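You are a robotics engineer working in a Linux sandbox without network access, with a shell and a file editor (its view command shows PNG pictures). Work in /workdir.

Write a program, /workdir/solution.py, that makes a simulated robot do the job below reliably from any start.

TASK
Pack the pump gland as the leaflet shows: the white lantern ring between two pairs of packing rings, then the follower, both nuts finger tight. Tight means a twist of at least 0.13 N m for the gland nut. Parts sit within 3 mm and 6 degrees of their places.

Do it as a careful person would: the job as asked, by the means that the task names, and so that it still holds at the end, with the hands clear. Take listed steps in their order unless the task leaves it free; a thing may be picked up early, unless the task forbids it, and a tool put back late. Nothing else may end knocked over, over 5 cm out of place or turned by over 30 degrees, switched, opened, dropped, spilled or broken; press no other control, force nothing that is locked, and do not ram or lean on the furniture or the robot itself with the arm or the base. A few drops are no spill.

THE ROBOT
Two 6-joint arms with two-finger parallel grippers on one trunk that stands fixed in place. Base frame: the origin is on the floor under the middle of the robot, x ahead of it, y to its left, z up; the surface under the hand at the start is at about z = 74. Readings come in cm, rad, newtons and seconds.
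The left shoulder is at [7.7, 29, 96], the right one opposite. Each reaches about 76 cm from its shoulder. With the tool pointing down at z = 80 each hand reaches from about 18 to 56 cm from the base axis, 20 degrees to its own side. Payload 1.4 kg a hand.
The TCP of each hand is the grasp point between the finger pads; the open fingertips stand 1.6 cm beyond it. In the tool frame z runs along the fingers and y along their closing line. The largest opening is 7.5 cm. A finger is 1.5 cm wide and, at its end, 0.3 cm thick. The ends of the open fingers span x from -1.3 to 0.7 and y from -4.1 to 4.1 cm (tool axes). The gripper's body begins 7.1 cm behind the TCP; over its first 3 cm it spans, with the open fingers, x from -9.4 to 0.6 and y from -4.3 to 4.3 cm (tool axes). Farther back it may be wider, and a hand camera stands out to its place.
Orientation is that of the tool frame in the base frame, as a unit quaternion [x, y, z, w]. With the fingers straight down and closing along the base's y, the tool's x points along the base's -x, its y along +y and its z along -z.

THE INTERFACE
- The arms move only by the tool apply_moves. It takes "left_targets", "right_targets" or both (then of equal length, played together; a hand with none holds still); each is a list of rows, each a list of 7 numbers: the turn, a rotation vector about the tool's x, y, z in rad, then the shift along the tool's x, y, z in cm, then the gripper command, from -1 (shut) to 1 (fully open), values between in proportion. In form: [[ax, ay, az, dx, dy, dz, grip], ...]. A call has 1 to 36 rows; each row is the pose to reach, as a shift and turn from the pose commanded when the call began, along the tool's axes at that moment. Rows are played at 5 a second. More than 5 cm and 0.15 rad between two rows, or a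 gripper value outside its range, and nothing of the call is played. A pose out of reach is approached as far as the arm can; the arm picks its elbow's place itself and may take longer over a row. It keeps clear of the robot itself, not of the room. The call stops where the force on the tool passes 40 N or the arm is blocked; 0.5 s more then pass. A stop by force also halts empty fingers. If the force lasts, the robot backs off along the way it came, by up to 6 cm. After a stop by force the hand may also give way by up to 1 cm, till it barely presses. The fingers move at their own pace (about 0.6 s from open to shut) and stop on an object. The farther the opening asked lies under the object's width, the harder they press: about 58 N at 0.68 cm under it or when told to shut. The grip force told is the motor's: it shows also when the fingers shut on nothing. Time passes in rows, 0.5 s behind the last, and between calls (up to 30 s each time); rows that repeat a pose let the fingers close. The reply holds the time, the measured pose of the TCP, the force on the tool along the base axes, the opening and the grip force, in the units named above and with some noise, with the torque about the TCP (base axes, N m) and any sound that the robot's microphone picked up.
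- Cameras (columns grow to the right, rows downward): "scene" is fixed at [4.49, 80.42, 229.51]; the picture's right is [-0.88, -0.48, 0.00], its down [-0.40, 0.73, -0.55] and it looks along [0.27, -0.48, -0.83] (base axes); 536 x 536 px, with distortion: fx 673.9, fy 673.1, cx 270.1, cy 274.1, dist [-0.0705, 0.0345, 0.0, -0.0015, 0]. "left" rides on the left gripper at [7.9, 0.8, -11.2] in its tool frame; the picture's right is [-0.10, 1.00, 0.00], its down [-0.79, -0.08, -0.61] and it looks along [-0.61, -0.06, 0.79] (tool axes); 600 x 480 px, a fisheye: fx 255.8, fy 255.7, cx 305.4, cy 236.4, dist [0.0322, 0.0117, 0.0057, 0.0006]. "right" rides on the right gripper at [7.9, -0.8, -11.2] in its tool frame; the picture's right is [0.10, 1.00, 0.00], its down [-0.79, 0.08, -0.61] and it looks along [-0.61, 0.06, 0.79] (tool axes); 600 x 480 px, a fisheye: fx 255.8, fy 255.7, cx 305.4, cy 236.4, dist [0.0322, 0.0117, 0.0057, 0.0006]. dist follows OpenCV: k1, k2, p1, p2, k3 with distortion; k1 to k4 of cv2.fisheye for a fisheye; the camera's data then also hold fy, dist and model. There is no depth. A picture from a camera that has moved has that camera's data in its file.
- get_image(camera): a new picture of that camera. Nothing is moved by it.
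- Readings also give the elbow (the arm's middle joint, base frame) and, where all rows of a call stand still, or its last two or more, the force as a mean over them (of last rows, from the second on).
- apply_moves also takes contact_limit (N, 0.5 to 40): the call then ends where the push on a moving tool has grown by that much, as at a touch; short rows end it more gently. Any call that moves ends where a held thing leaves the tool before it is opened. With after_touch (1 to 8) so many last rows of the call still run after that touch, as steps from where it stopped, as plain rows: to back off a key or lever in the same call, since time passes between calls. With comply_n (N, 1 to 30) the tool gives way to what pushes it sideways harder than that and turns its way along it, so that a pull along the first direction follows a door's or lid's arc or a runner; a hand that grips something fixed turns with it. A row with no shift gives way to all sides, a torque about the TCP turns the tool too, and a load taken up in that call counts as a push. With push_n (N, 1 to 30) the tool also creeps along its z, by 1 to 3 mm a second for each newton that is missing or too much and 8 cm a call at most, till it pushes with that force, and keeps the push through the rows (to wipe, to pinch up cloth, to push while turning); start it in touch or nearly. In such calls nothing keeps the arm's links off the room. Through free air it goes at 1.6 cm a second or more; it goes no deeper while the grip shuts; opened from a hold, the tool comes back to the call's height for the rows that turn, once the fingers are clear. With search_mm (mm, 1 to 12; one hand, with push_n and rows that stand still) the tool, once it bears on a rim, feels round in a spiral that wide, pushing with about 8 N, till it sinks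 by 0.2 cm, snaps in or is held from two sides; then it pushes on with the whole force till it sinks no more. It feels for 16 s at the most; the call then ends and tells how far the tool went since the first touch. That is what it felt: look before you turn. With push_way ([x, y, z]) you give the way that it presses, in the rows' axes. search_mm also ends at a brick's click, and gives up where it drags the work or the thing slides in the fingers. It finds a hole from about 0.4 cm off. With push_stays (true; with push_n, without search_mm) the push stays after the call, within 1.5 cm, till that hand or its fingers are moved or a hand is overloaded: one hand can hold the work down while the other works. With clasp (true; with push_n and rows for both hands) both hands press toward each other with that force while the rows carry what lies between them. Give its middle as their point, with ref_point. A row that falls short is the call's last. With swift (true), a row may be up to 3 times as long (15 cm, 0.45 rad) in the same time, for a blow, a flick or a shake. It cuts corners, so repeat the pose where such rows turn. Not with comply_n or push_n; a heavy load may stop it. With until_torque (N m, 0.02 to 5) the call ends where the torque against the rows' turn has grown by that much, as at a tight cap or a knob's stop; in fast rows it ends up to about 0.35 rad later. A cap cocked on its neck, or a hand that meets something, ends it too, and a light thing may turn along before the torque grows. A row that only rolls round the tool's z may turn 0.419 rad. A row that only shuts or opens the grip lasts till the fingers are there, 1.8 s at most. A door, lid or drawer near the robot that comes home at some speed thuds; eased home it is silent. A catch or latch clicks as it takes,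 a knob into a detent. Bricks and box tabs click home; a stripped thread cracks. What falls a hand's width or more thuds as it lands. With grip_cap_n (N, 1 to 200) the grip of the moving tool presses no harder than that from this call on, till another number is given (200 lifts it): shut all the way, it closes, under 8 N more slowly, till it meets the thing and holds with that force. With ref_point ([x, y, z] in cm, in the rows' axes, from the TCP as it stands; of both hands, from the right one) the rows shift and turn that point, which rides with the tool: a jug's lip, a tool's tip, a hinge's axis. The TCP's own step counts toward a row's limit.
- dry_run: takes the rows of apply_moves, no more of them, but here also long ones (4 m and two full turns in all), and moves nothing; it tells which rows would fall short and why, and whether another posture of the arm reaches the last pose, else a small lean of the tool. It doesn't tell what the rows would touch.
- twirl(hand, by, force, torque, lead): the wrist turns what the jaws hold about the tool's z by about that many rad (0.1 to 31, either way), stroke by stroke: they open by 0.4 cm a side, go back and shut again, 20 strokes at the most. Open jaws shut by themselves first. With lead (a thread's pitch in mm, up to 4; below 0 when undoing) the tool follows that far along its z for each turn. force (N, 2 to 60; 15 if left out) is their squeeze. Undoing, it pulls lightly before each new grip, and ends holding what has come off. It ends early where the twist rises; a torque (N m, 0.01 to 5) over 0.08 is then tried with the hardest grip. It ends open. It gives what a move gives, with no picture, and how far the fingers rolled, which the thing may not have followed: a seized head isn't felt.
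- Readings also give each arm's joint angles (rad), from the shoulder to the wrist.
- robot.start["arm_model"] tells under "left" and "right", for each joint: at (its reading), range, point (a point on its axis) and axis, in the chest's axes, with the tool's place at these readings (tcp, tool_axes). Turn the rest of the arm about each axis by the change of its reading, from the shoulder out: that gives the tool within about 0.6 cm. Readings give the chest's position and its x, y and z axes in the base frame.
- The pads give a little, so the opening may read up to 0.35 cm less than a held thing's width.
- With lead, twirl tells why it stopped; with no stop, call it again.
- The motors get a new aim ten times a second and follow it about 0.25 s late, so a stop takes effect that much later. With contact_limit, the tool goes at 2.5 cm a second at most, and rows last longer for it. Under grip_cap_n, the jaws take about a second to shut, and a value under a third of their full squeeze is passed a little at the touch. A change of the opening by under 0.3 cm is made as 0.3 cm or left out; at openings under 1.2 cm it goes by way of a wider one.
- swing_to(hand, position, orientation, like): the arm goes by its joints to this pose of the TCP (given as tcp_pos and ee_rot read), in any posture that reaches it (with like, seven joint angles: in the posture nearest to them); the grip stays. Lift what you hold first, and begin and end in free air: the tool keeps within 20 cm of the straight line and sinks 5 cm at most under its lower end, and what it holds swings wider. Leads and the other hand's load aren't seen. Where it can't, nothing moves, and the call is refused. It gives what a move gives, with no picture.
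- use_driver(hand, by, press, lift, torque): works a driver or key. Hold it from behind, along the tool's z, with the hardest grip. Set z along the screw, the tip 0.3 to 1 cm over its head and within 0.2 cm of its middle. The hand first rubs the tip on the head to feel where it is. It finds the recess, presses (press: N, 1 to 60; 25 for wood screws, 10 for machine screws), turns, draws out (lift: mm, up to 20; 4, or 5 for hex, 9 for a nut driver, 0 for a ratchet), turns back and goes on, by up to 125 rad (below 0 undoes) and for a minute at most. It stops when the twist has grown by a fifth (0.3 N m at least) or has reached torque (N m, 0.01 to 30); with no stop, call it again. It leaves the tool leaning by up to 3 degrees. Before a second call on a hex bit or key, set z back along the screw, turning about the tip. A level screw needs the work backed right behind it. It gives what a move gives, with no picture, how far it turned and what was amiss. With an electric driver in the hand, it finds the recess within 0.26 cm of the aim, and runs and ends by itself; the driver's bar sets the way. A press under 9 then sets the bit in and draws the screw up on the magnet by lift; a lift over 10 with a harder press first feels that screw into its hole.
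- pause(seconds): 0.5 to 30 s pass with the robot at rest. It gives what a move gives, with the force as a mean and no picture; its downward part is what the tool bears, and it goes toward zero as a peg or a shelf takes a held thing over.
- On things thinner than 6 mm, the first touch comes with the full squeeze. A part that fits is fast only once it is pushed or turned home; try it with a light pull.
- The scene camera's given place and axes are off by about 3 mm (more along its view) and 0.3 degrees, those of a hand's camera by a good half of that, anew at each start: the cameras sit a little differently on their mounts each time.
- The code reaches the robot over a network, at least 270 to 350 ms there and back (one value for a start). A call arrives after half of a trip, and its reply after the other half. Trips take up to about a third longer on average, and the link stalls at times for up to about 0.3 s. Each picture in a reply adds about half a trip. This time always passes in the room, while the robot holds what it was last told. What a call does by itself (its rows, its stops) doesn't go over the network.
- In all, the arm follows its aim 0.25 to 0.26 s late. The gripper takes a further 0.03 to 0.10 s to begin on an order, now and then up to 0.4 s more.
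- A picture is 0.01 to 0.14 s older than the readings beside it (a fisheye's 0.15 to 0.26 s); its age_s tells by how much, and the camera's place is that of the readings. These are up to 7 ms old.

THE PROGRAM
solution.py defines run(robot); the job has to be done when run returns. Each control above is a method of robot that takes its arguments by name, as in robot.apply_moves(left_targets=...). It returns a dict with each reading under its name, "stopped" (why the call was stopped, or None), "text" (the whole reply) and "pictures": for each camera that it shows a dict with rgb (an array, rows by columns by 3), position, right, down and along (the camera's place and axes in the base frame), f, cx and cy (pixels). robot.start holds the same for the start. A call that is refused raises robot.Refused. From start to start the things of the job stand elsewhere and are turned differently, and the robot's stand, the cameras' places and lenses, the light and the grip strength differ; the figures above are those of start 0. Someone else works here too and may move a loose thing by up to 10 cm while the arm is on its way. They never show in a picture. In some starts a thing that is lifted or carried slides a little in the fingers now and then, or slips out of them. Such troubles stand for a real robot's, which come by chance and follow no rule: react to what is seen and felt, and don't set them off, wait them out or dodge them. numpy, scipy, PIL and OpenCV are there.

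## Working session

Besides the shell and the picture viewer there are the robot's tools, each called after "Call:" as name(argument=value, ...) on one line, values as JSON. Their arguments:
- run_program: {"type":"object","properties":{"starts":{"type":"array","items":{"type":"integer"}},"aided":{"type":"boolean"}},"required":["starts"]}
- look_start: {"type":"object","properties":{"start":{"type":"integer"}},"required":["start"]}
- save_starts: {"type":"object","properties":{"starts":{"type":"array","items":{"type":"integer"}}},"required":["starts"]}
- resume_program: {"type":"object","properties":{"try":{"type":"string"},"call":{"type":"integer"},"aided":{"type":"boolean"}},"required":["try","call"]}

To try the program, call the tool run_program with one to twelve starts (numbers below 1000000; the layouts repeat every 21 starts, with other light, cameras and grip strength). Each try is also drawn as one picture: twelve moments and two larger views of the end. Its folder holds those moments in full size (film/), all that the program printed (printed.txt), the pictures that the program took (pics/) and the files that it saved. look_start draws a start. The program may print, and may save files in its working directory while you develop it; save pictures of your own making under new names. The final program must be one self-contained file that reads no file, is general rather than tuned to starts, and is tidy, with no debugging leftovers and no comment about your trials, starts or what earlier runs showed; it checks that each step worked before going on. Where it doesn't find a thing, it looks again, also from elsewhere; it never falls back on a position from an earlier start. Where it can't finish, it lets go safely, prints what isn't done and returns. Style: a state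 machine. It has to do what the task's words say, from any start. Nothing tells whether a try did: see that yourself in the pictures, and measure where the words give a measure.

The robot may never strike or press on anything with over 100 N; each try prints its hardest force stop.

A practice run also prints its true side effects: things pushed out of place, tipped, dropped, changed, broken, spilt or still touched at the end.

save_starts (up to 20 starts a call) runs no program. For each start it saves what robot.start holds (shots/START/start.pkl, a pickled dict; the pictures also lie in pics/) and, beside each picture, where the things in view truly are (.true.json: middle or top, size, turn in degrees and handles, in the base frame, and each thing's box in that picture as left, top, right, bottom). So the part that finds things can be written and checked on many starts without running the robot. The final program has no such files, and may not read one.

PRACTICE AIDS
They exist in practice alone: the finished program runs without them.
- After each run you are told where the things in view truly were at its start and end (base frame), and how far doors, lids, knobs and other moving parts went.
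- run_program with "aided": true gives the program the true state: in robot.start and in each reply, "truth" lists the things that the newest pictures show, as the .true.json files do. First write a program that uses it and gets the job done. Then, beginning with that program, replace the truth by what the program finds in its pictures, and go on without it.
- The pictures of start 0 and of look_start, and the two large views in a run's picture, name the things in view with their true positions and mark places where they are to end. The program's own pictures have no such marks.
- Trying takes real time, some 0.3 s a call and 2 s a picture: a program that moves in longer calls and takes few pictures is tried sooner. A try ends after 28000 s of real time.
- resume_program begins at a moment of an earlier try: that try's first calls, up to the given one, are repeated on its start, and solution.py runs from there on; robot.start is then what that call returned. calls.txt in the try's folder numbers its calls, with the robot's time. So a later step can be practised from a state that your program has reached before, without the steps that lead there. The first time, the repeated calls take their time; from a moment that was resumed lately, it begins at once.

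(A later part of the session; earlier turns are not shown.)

```bash
cd /workdir && wc -l src/*.py && cat mk.sh && cat src/g_job.py
```

```text
  110 src/a_geom.py
  223 src/b_fit.py
  145 src/b_models.py
   65 src/c_kin.py
  215 src/d_hand.py
   88 src/e_see.py
  141 src/f_plan.py
  543 src/g_job.py
 1530 total
#!/bin/bash
# usage: mk.sh [extra python lines]   (dev build)
cd /workdir; cat src/*.py dev/h2.py > solution.py; for l in "$@"; do if [ -f "$l" ]; then cat "$l"; else echo "$l"; fi >> solution.py; done; python -m py_compile solution.py


# --------------------------------------------------------- the state machine

ORDER = [PACKING_RING, PACKING_RING, LANTERN_RING, PACKING_RING, PACKING_RING, GLAND_FOLLOWER, GLAND_NUT, GLAND_NUT]
NUT_DOWN = 10.48                           # the height of a nut's foot just over the follower
GRIP_FORCE, FIRM_GRIP_FORCE = 30, 60
SNUG, TIGHT = 0.3, 0.43                    # N m over the arm's own friction
TIGHTENING_STEP = np.radians(7)
EASY_BEND = 0.7
ON_STUD = [0.03, 0.03, 0.15, 0.005, 0.005, 0.25]     # how well the pose of a nut on its stud is known
MOST_TROUBLES = 40
MOST_TURNS = 12 * 2 * np.pi
PITCH = 0.15
AIMS = [0, -0.15, 0.15, -0.3, 0.3]         # for try after try, along the line of sight, where the camera judges worst

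# Places to look from: hand, x, y, z, heading and lean in degrees.
LOOKOUTS = [("right", 42, -20, 97, 15, 20), ("left", 42, 10, 97, -15, 20),
            ("right", 30, -28, 97, 0, 5), ("left", 30, 10, 97, -15, 5),
            ("right", 52, -30, 95, 35, 25), ("left", 52, 12, 95, -40, 25),
            ("right", 44, -42, 97, -15, 20), ("left", 44, 32, 97, 10, 20)]


@dataclass
class Nut:
    """A nut that has been put on a stud."""
    plan: Plan
    pose: np.ndarray
    drag: float = 0.0      # the twist that the arm reads while the nut still runs free
    turned: float = 0.0    # since the hand came to it
    seen: bool = True      # when the hand last came to it


class Job:
    """Each state is a method that does one step, checks it, and gives the next state."""

    def __init__(self, robot):
        self.hands = [Hand(robot, "right"), Hand(robot, "left")]
        self.bench = Bench()
        self.done = self.troubles = self.setbacks = self.lookouts = 0
        self.plan = self.held = None
        self.nuts, self.stood_fast = {}, []

    @property
    def hand(self):
        return self.hands[0]

    @property
    def all_on(self):
        return self.done == len(ORDER)

    @property
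    def kind(self):
        return GLAND_NUT if self.all_on else ORDER[self.done]

    @property
    def side(self):
        """Which stud is in work."""
        return 1 if self.done < len(ORDER) - 1 or len(self.stood_fast) % 2 else -1

    @property
    def nut(self):
        return self.nuts.get(self.side)

    @property
    def seat(self):
        """Where the part in work goes on: the top of the shaft or of a stud."""
        return self.bench.pump @ frame((0, STUD_Y * self.side, STUD_TOP) if self.kind is GLAND_NUT else SHAFT_TOP * UP)

    # Moving and looking.

    def use(self, hand):
        """Makes a hand the working one, with the other out of its way."""
        if hand is not self.hand:
            self.park(self.hand)
            self.hands.reverse()
            hand.rest()

    def park(self, hand):
        side = np.sign(hand.shoulder[1])
        self.travel(hand, hand_pose((27, 40 * side, 101), 0.35 * side, 0.1))

    def rise(self, hand):
        """Straight up to the travel height."""
        start, bend = hand.pose, min(EASY_BEND, hand.angles[ELBOW])
        lift = (raised(start) - start)[:3, 3]
        if lift[2] > 1.5:
            hand.follow([hand.chain.solve(shifted(start, share * lift), hand.angles, bend)[0] for share in (0.2, 0.5, 1)])

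    def travel(self, hand, goal, opening=None):
        """Up, and across to the goal with the fingers at an opening."""
        self.rise(hand)
        hand.wanted = opening or hand.wanted
        solve, path = partial(hand.chain.solve, bend=EASY_BEND), []
        end = solve(raised(goal))[0]
        if np.linalg.norm((goal - hand.pose)[:2, 3]) > 8:
            hand.expect(end)
        for angles in np.linspace(hand.angles, end, 5)[1:]:
            path.append(solve(raised(hand.chain.forward(angles)[0]), angles)[0])
        hand.follow(path + [solve(goal, end)[0]])

    def look(self, doubt=0.006, span=9):
        """A picture from the working hand; the pump in it tells where that hand truly is."""
        hand, pump = self.hand, self.bench.pump
        view = hand.picture()
        screens = self.bench.fitted + [(part.kind.shape, part.pose) for part in self.bench.parts]
        screens += [(NUT, nut.pose) for nut in self.nuts.values()]
        if self.held is not None:
            screens.append((self.kind.shape, hand.pose @ self.held))
        fit = fit_thing(view, PUMP, pump, hand.doubt_about(pump, doubt), span, screens)
        over_pump = np.linalg.norm((hand.pose - pump)[:2, 3]) < 8
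        enough, plenty = (0.4, 0.45) if over_pump else (0.55, 0.66)
        for shift, wanted in [(0 * UP, 0.65)] + [(way, plenty) for way in (*np.eye(3), *-np.eye(3)) if over_pump]:
            if fit.share < wanted:
                wider = fit_thing(view, PUMP, shifted(pump, shift), hand.doubt_about(pump, 0.03), 40, screens)
                fit = wider if wider.share > max(plenty, fit.share + 0.08) and wider.count > 40 else fit
        if fit.share > enough and fit.count > 40:
            hand.believe(pump @ inverse(fit.pose) @ hand.pose)
            view.eye, view.anchored = hand.pose @ hand.mount, True
        return view

    def see_part(self, view, guess, doubt, span=6):
        """The pose of the part in work, near a guess; it looks wider if it isn't right there."""
        if self.kind is not PACKING_RING:
            view.blocked = view.unlit
        shape = NUT_OVER_FOLLOWER if self.kind is GLAND_NUT and guess[2, 3] > TABLE + FLANGE_TOP else self.kind.shape
        screens = [(PUMP, self.bench.pump)]
        fit = fit_thing(view, shape, guess, doubt, span, screens)
        if fit.share < 0.62:
            wider = fit_thing(view, shape, guess, doubt * 9 if np.ndim(doubt) == 2 else np.multiply(doubt, 3), 17, screens)
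            fit = wider if wider.share > fit.share + 0.1 else fit
        if fit.share < (0.5 if fit.count < 150 else 0.4) or fit.count < 30:
            raise Trouble(f"the {self.kind.name} isn't where it should be")
        return fit.pose

    @property
    def holding(self):
        return self.held is not None and 0.8 < self.hand.opening / self.kind.width < 1.25

    def see_held(self):
        """The pose of the part in the fingers, in which it may have slid."""
        if not self.holding:
            raise Trouble(f"the {self.kind.name} has left the fingers")
        view = self.look()
        axes = np.kron(np.eye(2), self.held[:3, :3].T) * [0.12, 0.04, 0.12, 0.02, 0.05, 0.02]
        pose = self.see_part(view, self.hand.pose @ self.held, axes @ axes.T)
        self.held = inverse(self.hand.pose) @ pose
        return pose

    def tool_for(self, foot, heading=None):
        """The tool's pose that has the held part upright with its foot at a point; with no heading, over its seat."""
        tool = hand_pose((0, 0, 0), self.plan.seat_heading if heading is None else heading, self.plan.lean)
        part = tool @ self.held
        turn = np.cross(part[:3, 2], UP)
        if self.kind is GLAND_FOLLOWER and heading is None:
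            turn[2] = wrap(yaw_of(self.bench.pump) - yaw_of(part), np.pi)
        tool = frame(turn=turn) @ tool
        return shifted(tool, foot - (tool @ self.held)[:3, 3])

    def on_axis(self, height):
        """The point at a height over the bench on the shaft's or the stud's axis."""
        return self.seat[:3, 3] * (1, 1, 0) + (TABLE + height) * UP

    def lower_to(self, height):
        self.hand.move(self.tool_for(self.on_axis(height)), pace=0.2, free=False)

    def let_go(self):
        self.hand.rest()
        self.hand.open_to(min(FULL_OPENING, self.hand.opening + 1.5))
        self.held, self.hand.load = None, 0.0

    def next_part(self):
        self.done += 1
        self.lookouts = self.setbacks = 0
        self.bench.failed = []
        return self.choose

    # States.

    def begin(self):
        for hand in self.hands:
            hand.calibrate(View(hand.robot.start["pictures"][hand.name]))
        self.park(self.hands[1])
        return self.locate_pump

    def go_to_lookout(self):
        name, x, y, z, heading, lean = LOOKOUTS[self.lookouts % len(LOOKOUTS)]
        self.lookouts += 1
        self.use(next(hand for hand in self.hands if hand.name == name))
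        self.travel(self.hand, hand_pose((x, y, z), *np.radians([heading, lean])), FULL_OPENING)

    def locate_pump(self):
        """The readings tell where a hand is but hardly how it is turned, so it takes both hands to place the pump."""
        sightings = {}
        while len(sightings) < 2:
            if self.lookouts >= 2 * len(LOOKOUTS):
                return self.give_up
            self.go_to_lookout()
            view = self.hand.picture()
            seen = find_pump(view, self.hand)
            if seen is not None:
                sightings[self.hand] = view, self.hand.pose, inverse(seen) @ self.hand.pose, self.hand.angles
        read, from_pump = (np.array([sighting[i][:3, 3] for sighting in sightings.values()]) for i in (1, 2))
        turn = (heading_of(read[1] - read[0]) - heading_of(from_pump[1] - from_pump[0])) * UP
        middle = np.mean(read - carry(frame(turn=turn), from_pump), 0)
        self.bench.pump = frame((*middle[:2], TABLE), turn)
        for hand, (view, _, tool, angles) in sightings.items():
            view.eye, view.anchored = self.bench.pump @ tool @ hand.mount, True
            hand.believe(self.bench.pump @ tool, angles)
            self.bench.take_stock(view)
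        self.lookouts = 0
        return self.choose

    def search(self):
        if self.lookouts >= 2 * len(LOOKOUTS):
            return self.give_up
        self.go_to_lookout()
        self.bench.take_stock(self.look(0.012, 14))
        return self.choose

    def choose(self):
        if self.all_on:
            return self.reach_nut
        self.plan = self.bench.plan(self.hands, self.bench.all_of(self.kind), self.seat)
        return self.approach if self.plan else self.search

    def approach(self):
        plan = self.plan
        self.use(plan.hand)
        self.travel(self.hand, raised(grip_pose(self.kind, plan.part.pose[:3, 3], plan.heading, plan.lean)), plan.opening)
        found = self.bench.take_stock(self.look(0.012, 14))
        self.bench.forget(plan.part)
        same = [part for part in found if part.kind is self.kind and part.distance(plan.part) < 3]
        self.plan = self.bench.plan([self.hand], same, self.seat)
        return self.descend if self.plan else self.choose

    def descend(self):
        hand, plan, part = self.hand, self.plan, self.plan.part
        heading = plan.heading - yaw_of(part.pose)

        def goal(rise=0.0):
            return grip_pose(self.kind, part.pose[:3, 3] + rise * UP, yaw_of(part.pose) + heading, plan.lean)

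        self.travel(hand, raised(goal()), plan.opening)
        hand.move(goal(6), goal(3))
        part.pose = self.see_part(self.look(), part.pose, [0.6, 0.6, 0.25, 0.015, 0.015, 0.15], 12)
        hand.move(goal(0.35), pace=0.25)
        for leeway in (1, 1, 1.2, 1.4, 1.6):
            part.pose = self.see_part(self.look(), part.pose, [0.3, 0.3, 0.15, 0.01, 0.01, 0.1])
            error = goal()[:3, 3] - hand.pose[:3, 3]
            along, across, up = carry(frame(turn=-hand.heading * UP), error) / leeway
            if abs(along) < 0.25 and abs(across) < (0.3 if self.kind is GLAND_FOLLOWER else 0.45) and -0.2 < up < 0.2:
                return self.grasp
            hand.home_in(hand.pose[:3, 3], error)
        raise Trouble(f"the fingers don't get round the {self.kind.name}")

    def grasp(self):
        hand, part = self.hand, self.plan.part
        self.bench.forget(part)
        turn = turn_in_grip(self.kind, self.plan.heading - yaw_of(part.pose))
        hand.open_to(0, grip_cap_n=GRIP_FORCE)
        if not 0.9 < hand.opening / self.kind.width < 1.25:
            raise Trouble(f"the fingers missed the {self.kind.name}")
        self.held, hand.load = inverse(hand.pose) @ part.pose @ frame(turn=turn * UP), self.kind.weight
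        self.held[1, 3], self.setbacks = 0, 0
        pose = self.see_part(self.look(), hand.pose @ self.held, [0.15, 0.15, 0.1, 0.02, 0.02, 0.15])
        self.held = inverse(hand.pose) @ pose
        return self.set_down if self.plan.seat_heading is None else self.align

    def set_down(self):
        hand = self.hand
        for spot in self.bench.free_spots():
            tool = self.tool_for(spot, bearing(hand, spot))
            room = np.vstack([carry(tool, hand_points(FULL_OPENING))]
                             + [carry(tool @ self.held, prism.corners) for prism in self.kind.shape])
            if self.bench.gap(room) > 1.5 and strain(hand, tool) < 1:
                break
        self.travel(hand, shifted(tool, 4 * UP))
        self.look()
        hand.move(shifted(tool, UP), shifted(tool, -0.3 * UP), pace=0.3, free=False)
        self.bench.parts.append(Part(self.kind, frame(spot, yaw_of(tool @ self.held) * UP)))
        self.let_go()
        return self.choose

    def align(self):
        """Brings the part just over the shaft or stud, where a dip will put it on."""
        hand, short = self.hand, 0.05 if self.kind is GLAND_NUT else 0.1
        top = self.seat[:3, 3] + (AIMS[self.setbacks % len(AIMS)] - short) * level_way(self.plan.seat_heading)
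        near, skew_limit = (0.08, 2.5) if self.kind is GLAND_FOLLOWER else (0.08 if self.kind is GLAND_NUT else 0.11, 5)
        self.travel(hand, self.tool_for(top + 2 * UP))
        for leeway in 0.02 * np.array([0, 0, 0, 1, 2, 3, 4, 5]):
            foot = self.see_held()[:3, 3]
            goal = self.tool_for(hand.dip_end(top, top[2] + 0.5))
            shift, turn = (goal @ self.held)[:3, 3] - foot, turn_of(goal @ inverse(hand.pose))
            aside = np.linalg.norm(hand.dip_end(foot, top[2]) - top)
            square = self.kind is not GLAND_FOLLOWER or abs(turn[2]) < 0.03
            if aside < 0.2 and foot[2] < top[2] - 0.1 or aside < near + leeway and shift[2] > -0.5 and square:
                return self.start_nut if self.kind is GLAND_NUT else self.thread_shaft
            if np.degrees(np.linalg.norm(turn[:2])) > skew_limit or aside > 0.8:
                hand.move(shifted(goal, 0.5 * UP), pace=0.3)
            else:
                hand.home_in(foot, shift, turn)
        raise Trouble(f"the {self.kind.name} can't be lined up")

    def thread_shaft(self):
        foot = (self.hand.pose @ self.held)[:3, 3]
        self.hand.dip(foot, foot[2] - self.seat[2, 3] + 1.4)
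        part = self.see_held()
        if part[2, 3] > self.seat[2, 3] - 0.55 or np.linalg.norm((part - self.seat)[:2, 3]) > 0.45:
            raise Trouble(f"the {self.kind.name} didn't go over the shaft")
        return self.thread_studs if self.kind is GLAND_FOLLOWER else self.drop_ring

    def drop_ring(self):
        self.lower_to(FLANGE_TOP + 0.7)
        self.look()
        if (self.hand.pose @ self.held)[2, 3] > TABLE + SHAFT_TOP - 1.2:
            raise Trouble(f"the {self.kind.name} sticks on the shaft")
        self.let_go()
        self.setbacks = 0
        return self.check_ring

    def check_ring(self):
        view, pump = self.look(), self.bench.pump[:3, 3]
        fit = fit_thing(view, FREE_SHAFT, frame(pump, heading_of(pump - view.eye[:3, 3]) * UP), [0.04] * 3 + [0.002] * 3)
        if fit.share > 0.55:
            return self.next_part()
        self.setbacks += 1
        return self.tamp_ring if self.setbacks < 6 else self.give_up

    def tamp_ring(self):
        """Presses with both fingertips on a ring that hangs at the bore's mouth, and stirs it."""
        hand, heading = self.hand, self.plan.seat_heading

        def tool(height, aside=(0, 0, 0)):
            return grip_pose(PACKING_RING, self.on_axis(height) + aside, heading, self.plan.lean)

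        hand.move(tool(SHAFT_TOP - 0.7), pace=0.3)
        hand.open_to(3.3)
        stir = [tool(FLANGE_TOP - 0.3, 0.25 * level_way(heading + way)) for way in np.pi * np.array([0, 1, 0.5, 1.5])]
        hand.move(tool(FLANGE_TOP - 0.3), *stir, tool(FLANGE_TOP + 1.5), pace=0.2, free=False)
        hand.open_to(5.8)
        return self.check_ring

    def thread_studs(self):
        hand, touch = self.hand, STUD_TOP - FOLLOWER_NECK
        for twist in (0, 0.04, 0.06, 0.08):
            self.lower_to(touch + 0.5)
            foot = self.see_held()[:3, 3]
            turn = turn_of(self.tool_for(foot) @ inverse(hand.pose))[2]
            down = self.on_axis(touch - 1.2) - foot
            hand.nudge(foot, np.r_[0, 0, 0, 0, 0, turn], *[np.r_[down, 0, 0, turn + side * twist] for side in (0, 1, -1, 0)], free=False)
            if self.see_held()[2, 3] < TABLE + touch - 0.35:
                return self.seat_follower
        raise Trouble("the follower doesn't go over the studs")

    def seat_follower(self):
        hand = self.hand
        for press in (0.8, 1.5, 2.2, 3.0):
            self.lower_to(STACK_TOP - press)
            foot = self.see_held()[:3, 3]
            if foot[2] < TABLE + STACK_TOP + 0.2:
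                self.lower_to(foot[2] - TABLE)
                self.let_go()
                self.bench.fitted = [(FOLLOWER, self.bench.pump @ frame(STACK_TOP * UP))]
                return self.next_part()
            hand.nudge(foot, *[(0, 0, -0.5) + 0.3 * level_way(way) for way in np.pi * np.array([0, 1, 0.5, 1.5])], free=False)
        raise Trouble("the follower doesn't go down on the packing")

    def start_nut(self):
        """Sets the nut on the stud, turns it, and tries with a light pull whether it has caught."""
        hand, seat, first = self.hand, self.seat[:3, 3], self.plan.seat_heading
        self.nuts[self.side] = Nut(self.plan, frame(seat - 0.2 * UP, (first - STROKE) * UP))
        foot = (hand.pose @ self.held)[:3, 3]
        hand.dip(foot, foot[2] - seat[2] + 0.7)
        self.see_held()
        hand.move(*[self.tool_for(seat - 0.45 * UP, first - share * STROKE) for share in np.linspace(0.1, 1, 10)], free=False)
        hand.nudge(seat, 0.8 * UP, free=False)
        self.look()
        foot = (hand.pose @ self.held)[:3, 3]
        if foot[2] > seat[2] + 0.05 or not self.holding:
            raise Trouble("the nut hasn't caught the thread")
        hand.nudge(foot, -0.1 * UP, free=False)
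        self.note_nut(np.clip(foot[2], seat[2] - 0.3, seat[2] - 0.05), hand.heading)
        self.held = None
        return self.grip_nut

    def at_nut(self, heading, rise=0.0):
        return grip_pose(GLAND_NUT, self.nut.pose[:3, 3] + rise * UP, heading, self.plan.lean)

    def flats_heading(self, share=0.15):
        """The heading nearest to a share of the stroke at which the fingers meet two flats of the nut."""
        middle = self.plan.seat_heading - share * STROKE
        return middle + wrap(yaw_of(self.nut.pose) - middle, np.pi / 3)

    def swing(self, heading, **options):
        """Swings the hand about the nut on the stud."""
        way = heading - self.hand.heading
        shares = np.linspace(1, 0, 2 + int(abs(way) / 0.235))[1:]
        self.hand.move(*[self.at_nut(heading - share * way) for share in shares], **options)

    def note_nut(self, height, yaw):
        self.nut.pose = frame((*self.seat[:2, 3], height), yaw * UP)

    def see_nut(self, rises, yaws):
        """The best fit of the nut on its stud, from guesses around its last known pose."""
        view, screens = self.look(), [(PUMP, self.bench.pump)]
        view.blocked = view.unlit
        guesses = [self.nut.pose @ frame(rise * UP, np.radians(yaw) * UP) for rise, yaw in product(rises, yaws)]
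        return max((fit_thing(view, NUT_OVER_FOLLOWER, guess, ON_STUD, 0, screens) for guess in guesses), key=lambda fit: fit.share)

    def reach_nut(self):
        """Brings the open fingers to the nut on a stud."""
        self.plan, self.nut.turned = self.nut.plan, 0.0
        self.use(self.plan.hand)
        self.travel(self.hand, self.at_nut(self.flats_heading(0.5), 3), GLAND_NUT.openings[0])
        fit = self.see_nut((0,) if self.all_on else (-0.2, 0, 0.25, 0.5), (0, 20, 40))
        self.nut.seen = fit.share > 0.5
        if self.nut.seen:
            self.note_nut(fit.pose[2, 3], yaw_of(fit.pose))
        self.hand.move(*[self.at_nut(self.flats_heading(0.5), rise) for rise in (2, 0.2)], pace=0.25)
        return self.grip_nut

    def grip_nut(self):
        """Swings the open fingers back to the start of a stroke and shuts them on the nut."""
        hand = self.hand
        hand.wanted = GLAND_NUT.openings[0]
        hand.expect(hand.solve(self.at_nut(self.flats_heading())))
        self.swing(self.flats_heading())
        for most in (2.0, 0.6):
            self.look()
            error = (self.at_nut(hand.heading) - hand.pose)[:3, 3]
            if np.linalg.norm(error) > most:
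                raise Trouble("the fingers don't get round the nut on the stud")
            if np.linalg.norm(error) > (0.15 if self.all_on else 0.3):
                hand.home_in(hand.pose[:3, 3], error)
            if np.linalg.norm(error) < 0.6:
                break
        hand.open_to(0, grip_cap_n=FIRM_GRIP_FORCE if self.all_on else GRIP_FORCE)
        if not 0.9 < hand.opening / GLAND_NUT.width < 1.25:
            if not self.nut.seen and not self.all_on:
                del self.nuts[self.side]
            raise Trouble("the fingers missed the nut on the stud")
        return self.tighten_nut if self.all_on else self.run_nut_down

    def turn_nut(self, heading):
        before = self.hand.heading
        self.swing(heading, free=False)
        turn = before - self.hand.heading
        self.note_nut(self.nut.pose[2, 3] - PITCH * turn / (2 * np.pi), self.hand.heading)
        self.nut.turned += turn

    def run_nut_down(self):
        """One stroke. Neither nut is tightened before both are down, or the follower would tilt."""
        nut = self.nut
        self.turn_nut(self.plan.seat_heading - STROKE)
        bears = self.hand.twist - nut.drag > SNUG
        if nut.pose[2, 3] < TABLE + NUT_DOWN + 0.2 or bears:
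            fit = self.see_nut((-0.15, 0, 0.15), (0,))
            if fit.share > 0.5:
                self.note_nut((nut.pose[2, 3] + fit.pose[2, 3]) / 2, yaw_of(nut.pose))
            if nut.pose[2, 3] < TABLE + NUT_DOWN + 0.2 * bears:
                self.let_go()
                self.next_part()
                return self.grip_nut if self.all_on else self.choose
        nut.drag += 0.4 * (self.hand.twist - nut.drag)
        return self.grip_nut if nut.turned < MOST_TURNS else self.give_up

    def tighten_nut(self):
        """One stroke in short steps, which ends where the twist has risen enough."""
        hand, nut = self.hand, self.nut
        for heading in np.arange(hand.heading, self.plan.seat_heading - STROKE, -TIGHTENING_STEP)[1:]:
            self.turn_nut(heading)
            pried_open = hand.opening > GLAND_NUT.width + 0.04
            if hand.twist - nut.drag > (SNUG if pried_open else TIGHT):
                return self.leave_nut
        return self.grip_nut if nut.turned < MOST_TURNS else self.give_up

    def leave_nut(self):
        """A nut that still turned may have eased the other, so they are tried by turns until neither gives."""
        self.let_go()
        self.stood_fast.append(self.nut.turned < 0.35)
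        return self.withdraw if all(self.stood_fast[-2:]) or len(self.stood_fast) > 11 else self.reach_nut

    def recover(self):
        hand = self.hand
        self.troubles += 1
        self.setbacks += 1
        if self.troubles > MOST_TROUBLES:
            return self.give_up
        hand.rest()
        if self.holding:
            return self.align if self.setbacks % len(AIMS) and self.plan.seat_heading is not None else self.set_down
        over_seat = self.held is not None and np.linalg.norm((hand.pose @ self.held - self.seat)[:2, 3]) < 1.5
        self.held, hand.load = None, 0.0
        hand.wanted = max(hand.opening, self.kind.openings[1])
        if self.kind is GLAND_NUT and self.nut:
            hand.open_to(GLAND_NUT.openings[0])
            return self.reach_nut
        self.rise(hand)
        if self.bench.pump is None:
            return self.locate_pump
        if self.plan:
            self.bench.forget(self.plan.part)
            self.bench.failed.append(self.plan)
        self.bench.take_stock(self.look(0.012, 14))
        return self.count_rings if over_seat and self.kind in (PACKING_RING, LANTERN_RING) else self.choose

    def count_rings(self):
        """A ring that got away over the shaft has gone into the bore if the bench is one short."""
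        self.bench.parts, self.lookouts = [], 0
        while len(self.bench.all_of(self.kind)) < ORDER[self.done:].count(self.kind):
            if self.lookouts == len(LOOKOUTS):
                self.use(self.plan.hand)
                self.travel(self.hand, grip_pose(self.kind, self.on_axis(SHAFT_TOP + 1), self.plan.seat_heading, self.plan.lean))
                return self.check_ring
            self.go_to_lookout()
            self.bench.take_stock(self.look(0.012, 14))
        return self.choose

    def give_up(self):
        print("Not done:", ", ".join([kind.name for kind in ORDER[self.done:]] + ["tightening the nuts"]))
        if self.holding:
            with suppress(Trouble, self.hand.robot.Refused):
                self.set_down()
        with suppress(Trouble, self.hand.robot.Refused):
            self.let_go()
        return self.withdraw

    def withdraw(self):
        with suppress(Trouble, self.hand.robot.Refused):
            self.park(self.hand)
        return None


def run(robot):
    job = Job(robot)
    state = job.begin
    while state:
        try:
            state = state()
        except Exception as trouble:
            print(trouble)
            state = job.recover if job.troubles <= MOST_TROUBLES else None
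```

```bash
cd /workdir && cat src/a_geom.py src/b_fit.py src/b_models.py
```

```text
from collections import namedtuple
from contextlib import suppress
from dataclasses import dataclass
from functools import cache, partial
from itertools import product

import cv2
import numpy as np
from scipy.spatial.transform import Rotation

# ------------------------------------------------------------------ geometry

UP = np.array([0.0, 0.0, 1.0])


def frame(shift=(0, 0, 0), turn=(0, 0, 0)):
    """A pose from a shift and a rotation vector."""
    pose = np.eye(4)
    pose[:3, :3] = Rotation.from_rotvec(np.array(turn, float)).as_matrix()
    pose[:3, 3] = shift
    return pose


def inverse(pose):
    return np.linalg.inv(pose)


def carry(pose, points):
    return np.asarray(points, float) @ pose[:3, :3].T + pose[:3, 3]


def turn_of(pose):
    return Rotation.from_matrix(pose[:3, :3]).as_rotvec()


def heading_of(way):
    return np.arctan2(way[1], way[0])


def yaw_of(pose):
    return heading_of(pose[:3, 0])


def wrap(angle, period=2 * np.pi):
    return (angle + period / 2) % period - period / 2


def unit(vectors):
    return vectors / (np.linalg.norm(vectors, axis=-1, keepdims=True) + 1e-12)


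def shifted(pose, by):
    return frame(by) @ pose


def level_way(heading):
    return np.array([np.cos(heading), np.sin(heading), 0.0])


class View:
    """One picture with its lens and the camera's pose as the robot reads it."""

    def __init__(self, picture):
        self.rgb = np.asarray(picture["rgb"], np.float32)
        axes = np.array([picture["right"], picture["down"], picture["along"]], float).T
        self.pose = frame(picture["position"], Rotation.from_matrix(axes).as_rotvec())
        self.focal = np.array([picture["f"], picture.get("fy", picture["f"])])
        self.centre = np.array([picture["cx"], picture["cy"]])
        self.dist = np.asarray(picture.get("dist", np.zeros(5)), float)
        self.fisheye = picture.get("model") == "fisheye"
        self.eye, self.anchored = self.pose, False
        self.unlit = np.zeros(self.rgb.shape[:2], np.uint8)
        if self.fisheye:
            black = (cv2.blur(self.rgb.max(2), (5, 5)) < 8).astype(np.uint8)
            rows, columns = np.indices(black.shape)
            black[np.hypot(columns - self.centre[0], rows - self.centre[1]) < 1.1 * self.focal[0]] = 0
            self.unlit = cv2.dilate(black, np.ones((13, 13), np.uint8))
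        self.blocked = self.unlit.copy()

    def project(self, points):
        """Pixels of points given in the camera's frame."""
        k, xy, z = self.dist, points[..., :2], points[..., 2:]
        if self.fisheye:
            r = np.linalg.norm(xy, axis=-1, keepdims=True) + 1e-9
            angle = np.minimum(np.arctan2(r, z), 1.6)
            a2 = angle ** 2
            flat = xy / r * angle * (1 + a2 * (k[0] + a2 * (k[1] + a2 * (k[2] + a2 * k[3]))))
        else:
            xy = np.clip(xy / np.maximum(z, 1e-3), -2, 2)
            r2 = (xy ** 2).sum(-1, keepdims=True)
            skew = k[[3, 2]]
            flat = xy * (1 + r2 * (k[0] + r2 * (k[1] + r2 * k[4])) + 2 * (xy @ skew)[..., None]) + r2 * skew
        return flat * self.focal + self.centre

    def sees(self, pixels):
        height, width = self.blocked.shape
        x, y = np.rint(pixels[..., 0]).astype(int), np.rint(pixels[..., 1]).astype(int)
        inside = (x > 2) & (y > 2) & (x < width - 3) & (y < height - 3)
        return inside & (self.blocked[y.clip(0, height - 1), x.clip(0, width - 1)] == 0)

    def sample(self, pixels):
        pixels = pixels.astype(np.float32)
        return cv2.remap(self.rgb, pixels[..., 0], pixels[..., 1], cv2.INTER_CUBIC,
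                         borderMode=cv2.BORDER_REPLICATE)

    def cover(self, mask, points):
        """Marks the outline of some points (camera frame) in a mask."""
        outline = cv2.convexHull(np.rint(self.project(points)).astype(np.int32))
        cv2.fillConvexPoly(mask, outline, 1)
        cv2.polylines(mask, [outline], True, 1, 3)


# ------------------------------------------------- shapes and outline fitting

# Colour mixes that are higher inside an outline than outside it.
BLUE = (-0.5, -0.5, 1.0)
NOT_GREEN = (0.8, -1.0, 0.2)
WARM = (1.0, -0.5, -0.5)
DARK = (-0.2, -0.2, -0.2)
LIGHT = (0.2, 0.2, 0.2)
ANY = (0.0, 0.0, 0.0)

Fit = namedtuple("Fit", "pose share count")


class Prism:
    """The hull of some discs (x, y, radius) between two heights, with rounded rims.

    outline, crease and hole are the colour mixes of its silhouette, of its near upper rim and
    of its holes; None leaves that edge out of the fit. Of a see_through hole only the gap shows.
    """

    def __init__(self, discs, bottom, top, outline=None, crease=None, holes=(), hole=None,
                 see_through=False, rounding=0.0, foot=True, step=0.3):
        self.discs = np.array(discs, float)
        self.bottom, self.top, self.rounding, self.foot = bottom, top, rounding, foot
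        self.outline, self.crease, self.holes, self.hole = outline, crease, holes, hole
        self.see_through, self.step = see_through, step
        angles = np.linspace(0, 2 * np.pi, 721) + 1e-4
        self.directions = np.c_[np.cos(angles), np.sin(angles)]
        self.support = self.farthest(self.directions)
        self.rim, self.normals = self.spread(self.support)
        self.corners = np.array([(x, y, z) for x, y in self.support[:-1:20] for z in (bottom, top)])
        self.walls = self.directions[:-1:20]
        self.offsets = (self.support[:-1:20] * self.walls).sum(1) - 0.3 * rounding

    def farthest(self, directions):
        best = self.discs[np.argmax(directions @ self.discs[:, :2].T + self.discs[:, 2], 1)]
        return best[:, :2] + best[:, 2:] * directions

    def spread(self, loop):
        """Evenly spaced points of a closed loop, with their outward normals."""
        along = np.r_[0, np.cumsum(np.linalg.norm(np.diff(loop, axis=0), axis=1))]
        count = max(12, int(along[-1] / self.step))
        marks = (np.arange(count) + 0.5) * along[-1] / count
        points = np.c_[np.interp(marks, along, loop[:, 0]), np.interp(marks, along, loop[:, 1])]
        piece = np.searchsorted(along, marks)
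        way = unit(loop[piece] - loop[piece - 1])
        return points, np.c_[way[:, 1], -way[:, 0]]

    def grazing(self, rim, normals, eye):
        """Where sight lines graze the wall, and whether the wall faces the eye there."""
        facing = ((eye[:2] - rim) * normals).sum(1)
        front = facing > 0
        height = np.where(front, self.bottom + self.rounding, self.top - self.rounding)
        out = unit(np.c_[normals * np.maximum(eye[2] - height, 0.1)[:, None], -facing])
        return np.c_[rim - self.rounding * normals, height] + self.rounding * out, out, front

    def edges(self, eye):
        """(points, tangents, outward directions, colour mix) of each edge seen from the eye."""
        def level(points, normals, out, keep, mix):
            tangents = np.c_[-normals[:, 1], normals[:, 0], np.zeros(len(normals))]
            return points[keep], tangents[keep], out[keep], mix

        def near_rim(rim, normals, front, mix):
            points = np.c_[rim - 0.3 * self.rounding * normals, np.full(len(rim), self.top - 0.3 * self.rounding)]
            return level(points, normals, np.c_[normals, -np.ones(len(rim))], front, mix)

        found = []
        points, out, front = self.grazing(self.rim, self.normals, eye)
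        if self.outline:
            found.append(level(points, self.normals, out, ~front | self.foot, self.outline))
            heights = np.arange(self.bottom + self.rounding + 0.1, self.top - self.rounding, self.step)
            facing = ((eye[:2] - self.support) * self.directions).sum(1) > 0
            for i in np.flatnonzero(facing[1:] != facing[:-1]):
                ones = np.ones((len(heights), 1))
                found.append((np.c_[ones * self.support[i], heights], ones * UP,
                              ones * np.r_[self.directions[i], 0], self.outline))
        if self.crease:
            found.append(near_rim(self.rim, self.normals, front, self.crease))
        for x, y, radius in self.holes if self.hole else ():
            rim, normals = self.spread((x, y) + radius * self.directions)
            points, out, front = self.grazing(rim, -normals, eye)
            if not self.see_through:
                found.append(near_rim(rim, -normals, front, self.hole))
                found.append(level(points, -normals, out, ~front, self.hole))
                continue
            for height, keep in ((self.top - 0.5 * self.rounding, front), (self.bottom + 0.5 * self.rounding, ~front)):
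                share = (height - points[:, 2:]) / (eye[2] - points[:, 2:])
                mouth = points[:, :2] + share * (eye[:2] - points[:, :2])
                keep = keep & (np.linalg.norm(mouth - (x, y), axis=1) < radius)
                found.append(level(points, -normals, out, keep, self.hole))
        return found

    def hides(self, points, eye, margin):
        """Whether the sight lines from the points to the eye pass through the prism."""
        planes = np.r_[np.c_[self.walls, np.zeros(len(self.walls))], [UP, -UP]]
        room = np.r_[self.offsets, self.top, -self.bottom] + margin - points @ planes.T
        rate = (eye - points) @ planes.T
        share = room / np.where(np.abs(rate) < 1e-9, 1e-9, rate)
        enter = np.where(rate < 0, share, 0).max(1)
        leave = np.where(rate >= 0, share, 1).min(1)
        return np.maximum(enter, 0.02) < leave

    def gap(self, points):
        """About how near the points come to the prism or to the space under it."""
        aside = (points[:, :2] @ self.walls.T - self.offsets).max(1)
        return np.maximum(aside, points[:, 2] - self.top).min()


def visible_edges(view, shape, pose, screens=()):
    """The edge points of a shape at a pose (camera frame) that nothing hides."""
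    eye = inverse(pose)[:3, 3]
    parts = [(p, t, o, np.tile(mix, (len(p), 1)), np.full(len(p), i))
             for i, prism in enumerate(shape) for p, t, o, mix in prism.edges(eye)]
    points, tangents, outs, mixes, owner = (np.concatenate(column) for column in zip(*parts))
    pixels = view.project(carry(pose, points))
    keep = view.sees(pixels)
    for i, prism in enumerate(shape):
        keep &= (owner == i) | ~prism.hides(points, eye, 0.03)
    for other, other_pose in screens:
        relative = inverse(other_pose) @ pose
        for prism in other:
            keep &= ~prism.hides(carry(relative, points), carry(relative, eye), 0.15)
    along = unit(view.project(carry(pose, points + 0.02 * tangents)) - pixels)
    across = np.c_[along[:, 1], -along[:, 0]]
    outward = view.project(carry(pose, points + 0.02 * outs)) - pixels
    across *= np.sign((across * outward).sum(1))[:, None]
    return points[keep], pixels[keep], across[keep], mixes[keep]


def edge_strength(view, pixels, across, mixes, reach):
    """How strongly the picture steps at each half pixel across the edge points."""
    offsets = np.arange(-reach - 1, reach + 1.1, 0.5)
    line = pixels[:, None] + offsets[:, None] * across[:, None]
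    aside = 0.8 * across[:, None, ::-1] * (1, -1)
    colours = (view.sample(line - aside) + view.sample(line) + view.sample(line + aside)) / 3
    steps = colours[:, :-4] - colours[:, 4:]
    strength = np.where(mixes.any(1)[:, None], (steps * mixes[:, None]).sum(2), 0.3 * np.linalg.norm(steps, axis=2))
    return offsets[2:-2], np.maximum(strength, 0) * view.sees(line[:, 2:-2])


def match_edges(view, pixels, across, mixes, reach):
    """The picture's edge near each point: its offset in pixels and a weight."""
    offsets, strength = edge_strength(view, pixels, across, mixes, reach)
    middle = strength[:, 1:-1]
    peaks = (middle >= strength[:, :-2]) & (middle > strength[:, 2:])
    merit = peaks * np.sqrt(middle) * np.exp(-0.5 * (offsets[1:-1] / (0.8 * reach)) ** 2)
    rows, best = np.arange(len(pixels)), merit.argmax(1) + 1
    before, at, after = (strength[rows, best + i] for i in (-1, 0, 1))
    fine = np.clip(0.5 * (before - after) / np.minimum(before - 2 * at + after, -1e-6), -1, 1)
    return offsets[best] + 0.5 * fine, (merit.max(1) > 0) * np.clip((at - 2.5) / 8, 0, 1)


def edge_slopes(view, pose, points, across):
    """Pixels across each edge for a small shift and turn of the shape in its own frame."""
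    base = view.project(carry(pose, points))
    slope = np.stack([((view.project(carry(pose, points + 1e-3 * axis)) - base) * across).sum(1)
                      for axis in np.eye(3)], 1) / 1e-3
    return np.c_[slope, np.cross(points, slope)]


def fit_shape(view, shape, guess, doubt, reaches=(6, 4, 3, 2, 2), screens=(), start=None):
    """Fits a shape's edges to the picture; poses are in the camera's frame.

    doubt holds the guess's standard errors (shifts in cm, then turns in rad, in the shape's
    frame), or their covariance.
    Gives the pose and the share of the visible edge points that the picture bears out.
    """
    pose = guess if start is None else start
    prior = np.linalg.inv(doubt if np.ndim(doubt) == 2 else np.diag(np.square(doubt)))
    for reach in reaches:
        points, pixels, across, mixes = visible_edges(view, shape, pose, screens)
        if len(points) < 8:
            return guess, 0.0
        offsets, weights = match_edges(view, pixels, across, mixes, reach)
        slopes = edge_slopes(view, pose, points, across)
        drift = inverse(guess) @ pose
        drift = np.r_[drift[:3, 3], turn_of(drift)]
        step = np.zeros(6)
        for scale in (0.6 * reach, 0.4 * reach, 0.25 * reach, 0.2 * reach):
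            trust = weights / (1 + ((offsets - slopes @ step) / scale) ** 2) / max(1.0, 0.4 * reach) ** 2
            step = np.linalg.solve(slopes.T @ (trust[:, None] * slopes) + prior,
                                   slopes.T @ (trust * offsets) - prior @ drift)
        pose = pose @ frame(step[:3], step[3:])
    return pose, float(np.mean((weights > 0.2) & (np.abs(offsets - slopes @ step) < 0.9)))


def search_shape(view, shape, guess, span, screens=()):
    """The guess, moved across the picture by up to span pixels to where the edges fit best."""
    _, pixels, across, mixes = visible_edges(view, shape, guess, screens)
    if len(pixels) < 8:
        return guess
    offsets, strength = edge_strength(view, pixels, across, mixes, int(1.5 * span) + 1)
    strength = cv2.blur(np.sqrt(np.minimum(strength, 30)), (5, 1))
    moves = np.mgrid[-span:span + 1, -span:span + 1].reshape(2, -1).T
    moves = moves[np.linalg.norm(moves, axis=1) <= span]
    columns = np.rint(2 * (moves @ across.T - offsets[0])).astype(int)
    move = moves[strength[np.arange(len(pixels)), columns].mean(1).argmax()]
    middle = guess[:3, 3]
    slopes = (view.project(middle + 1e-3 * np.eye(3)) - view.project(middle)).T / 1e-3
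    shift = np.linalg.pinv(slopes) @ move
    return frame(turn=np.cross(middle, shift) / (middle @ middle)) @ guess


class Wire:
    """Fixed edges, each a polyline with the direction that points out of the body."""

    def __init__(self, lines, mix, step):
        self.found = []
        for corners, out in lines:
            corners = np.array(corners, float)
            for a, b in zip(corners, corners[1:]):
                count = max(2, int(np.linalg.norm(b - a) / step))
                share = (np.arange(count)[:, None] + 0.5) / count
                self.found.append((a + share * (b - a), np.tile(unit(b - a), (count, 1)),
                                   np.tile(out, (count, 1)), mix))

    def edges(self, eye):
        return self.found

    def hides(self, points, eye, margin):
        return np.zeros(len(points), bool)


# ------------------------------------------------------- the things of the job
# Each shape has its origin in the middle of its foot; lengths are in cm.

TABLE = 74.0
STUD_Y, STUD_TOP, SHAFT_TOP, FLANGE_TOP = 4.8, 11.24, 11.71, 8.31
STACK_TOP, FOLLOWER_NECK = 7.8, 1.63

PUMP = [
    Prism([(x, y, 0) for x in (-6.9, 6.9) for y in (-8.43, 8.43)], 0, 0.95, NOT_GREEN, foot=False, step=0.8),
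    Prism([(0, 0, 5.78)], 0.95, 2.31, BLUE, rounding=0.1, step=0.5),
    Prism([(0, 0, 3.2)], 2.31, 7.2),
    Prism([(-5, 0, 0.8), (-3, 0, 0.8)], 2.31, 5.8),
    Prism([(0, 0, 3.51), (0, 4.77, 1.33), (0, -4.77, 1.33)], 7.2, FLANGE_TOP, BLUE, BLUE,
          [(0, 0, 2.27)], BLUE, rounding=0.08, foot=False),
    Prism([(0, 0, 1.255)], 6.3, SHAFT_TOP, ANY, rounding=0.2, foot=False, step=0.2),
    Prism([(0, STUD_Y, 0.48)], FLANGE_TOP, STUD_TOP, ANY, rounding=0.12, step=0.2),
    Prism([(0, -STUD_Y, 0.48)], FLANGE_TOP, STUD_TOP, ANY, rounding=0.12, step=0.2),
]
PACKING = [Prism([(0, 0, 2.183)], 0.03, 0.97, DARK, None, [(0, 0, 1.26)], DARK, True, rounding=0.23, step=0.2)]
LANTERN = [Prism([(0, 0, 2.177)], 0.04, 1.36, ANY, None, [(0, 0, 1.27)], LIGHT, rounding=0.05, step=0.2)]
FOLLOWER = [
    Prism([(0, 0, 2.172)], 0, FOLLOWER_NECK, WARM, rounding=0.15, step=0.25),
    Prism([(0, 0, 2.555), (0, STUD_Y, 1.195), (0, -STUD_Y, 1.195)], FOLLOWER_NECK, 2.54, WARM, WARM,
          [(0, 0, 1.277), (0, STUD_Y, 0.557), (0, -STUD_Y, 0.557)], WARM, rounding=0.01, step=0.25),
]
HEXAGON = [(0.908 * np.cos(a), 0.908 * np.sin(a), 0.05) for a in np.arange(6) * np.pi / 3]
NUT, NUT_OVER_FOLLOWER = ([Prism(HEXAGON, 0.06, 0.94, mix, ANY, [(0, 0, 0.44)], WARM, step=0.1)] for mix in (WARM, ANY))

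# The shaft's sides at the mouth of the bore, seen along x. A ring that hangs there hides them.
FREE_SHAFT = [Wire([([(-0.1, 1.255 * side, 8.0), (-0.1, 1.255 * side, 8.9)], (0, side, 0)) for side in (-1, 1)], ANY, 0.06)]


# Colour tests, on the logarithms of red, green and blue over the bench's own.
def is_bench(r, g, b):
    return (np.abs(r - g) < 0.15) & (np.abs(b - g) < 0.2)


def is_blue(r, g, b):
    return (b - r > 0.45) & (b - g > 0.35)


def is_black(r, g, b):
    return (r - g > 0.13) & (g < -0.3) & (r - b < 0.5)


def is_white(r, g, b):
    return (r > 0.35) & (r - g > 0.15) & (r - b < 0.55)


def is_warm(r, g, b):
    return r - b > 0.6


@dataclass(eq=False)
class Kind:
    """A kind of part, and how it is found and held."""
    name: str
    shape: list
    colour: object
    height: float
    radius: float          # of its round middle
    trial_yaws: range      # degrees; where the search for its turn begins
    grips: dict            # the hand's headings in the part's frame (degrees), each with a cost
    grip_height: float     # of the fingers' lowest corner over its foot
    width: float           # as the gripper reads it
    openings: tuple        # of the fingers on the way to it: with room to spare, and in a tight spot
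    weight: float = 0.0    # N, where it matters to the arm


def grips_around(period, first, costs):
    return {middle + aside: cost for middle in range(first, 360, period)
            for off, cost in costs.items() for aside in (-off, off)}


ANY_GRIP = grips_around(15, 0, {0: 0})
PACKING_RING = Kind("packing ring", PACKING, is_black, 1.0, 2.2, range(1), ANY_GRIP, 0.2, 4.3, (6.2, 5.3))
LANTERN_RING = Kind("lantern ring", LANTERN, is_white, 1.4, 2.2, range(1), ANY_GRIP, 0.3, 4.35, (6.2, 5.3))
GLAND_FOLLOWER = Kind("follower", FOLLOWER, is_warm, 2.5, 2.8, range(0, 180, 30),
                      grips_around(180, 90, {0: 0, 15: 0, 28: 1.5, 39: 3}), 1.0, 5.2, (7.5, 7.0), 3.7)
GLAND_NUT = Kind("nut", NUT, is_warm, 1.0, 0.9, range(0, 60, 20),
                 grips_around(60, 0, {0: 0, 18: 2}), 0.25, 1.62, (3.5, 2.6))


def turn_in_grip(kind, grip):
    """How far a part turns as the fingers shut on it: the follower, till its straight sides lie flat."""
    off = wrap(grip - np.pi / 2, np.pi)
    return off - np.clip(off, -0.29, 0.29) if kind is GLAND_FOLLOWER else 0.0


@dataclass(eq=False)
class Part:
    kind: Kind
    pose: np.ndarray

    def distance(self, other):
        return np.linalg.norm(self.pose[:2, 3] - other.pose[:2, 3])

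    def overlaps(self, other):
        return self.distance(other) < 0.7 * (self.kind.radius + other.kind.radius)


# A finger's cross-sections: z, least x, thickness. Its edge toward the camera is straight.
FULL_OPENING = 7.5
FINGER_X = 0.75
CORNER = np.array([FINGER_X, 0, 1.6])      # the lowest point between the fingers of a leaning hand
FINGER = [(1.6, -0.4, 0.15), (-1.0, -2.85, 0.6), (-3.4, -5.85, 1.7), (-4.6, -9.4, 2.0), (-6.5, -9.4, 2.4)]


def fingertips(opening):
    """The fingertips' outline as the hand's own camera sees it, in the tool's frame."""
    lines = []
    for side in (-1, 1):
        inner = side * opening / 2
        tip, end = (FINGER_X, inner, 1.6), (FINGER_X, inner + side * 0.15, 1.6)
        lines += [([end, (FINGER_X, inner + side * 0.45, 0.0)], (0, side, 0)),
                  ([tip, end], (0, 0, 1)),
                  ([tip, (-0.4, inner, 1.6), (-1.35, inner, 0.6)], (0, -side, 0))]
    return [Wire(lines, DARK, 0.06)]


def hand_blocks(opening):
    """The corners of convex blocks that make up the fingers and the gripper's body."""
    blocks = [[(x, y, z) for x in (FINGER_X, -9.4) for y in (-4.6, 0, 4.6) for z in (-6.3, -10)]]
    for side in (-1, 1):
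        for pair in zip(FINGER, FINGER[1:]):
            blocks.append([(x, side * (opening / 2 + y), z) for z, back, thick in pair
                           for x in (FINGER_X, back) for y in (0, thick)])
    return [np.array(block) for block in blocks]


@cache
def hand_points(opening):
    """Points spread over the fingers, the gripper's body, the wrist and the camera."""
    points = []
    for z in np.arange(1.6, -6.6, -0.5):
        back, thick = (np.interp(-z, [-row[0] for row in FINGER], [row[i] for row in FINGER]) for i in (1, 2))
        points += [(x, side * (opening / 2 + y), z) for x in np.linspace(FINGER_X, back, 5)
                   for side in (-1, 1) for y in (0, thick)]
    half = 4.6 + (FULL_OPENING - opening) / 2
    points += [(x, y, z) for x in np.linspace(FINGER_X, -9.4, 7) for y in np.linspace(-half, half, 9) for z in (-6.5, -10)]
    points += [(x, y, z) for x in (2, 4, 6, 8, 9.5) for y in (-2.3, 0, 2.3) for z in (-9.8, -13)]
    points += [(-4.5 + 4 * np.cos(a), 4 * np.sin(a), z) for a in np.arange(0, 6.2, 0.52) for z in range(-12, -29, -2)]
    return np.array(points)
```

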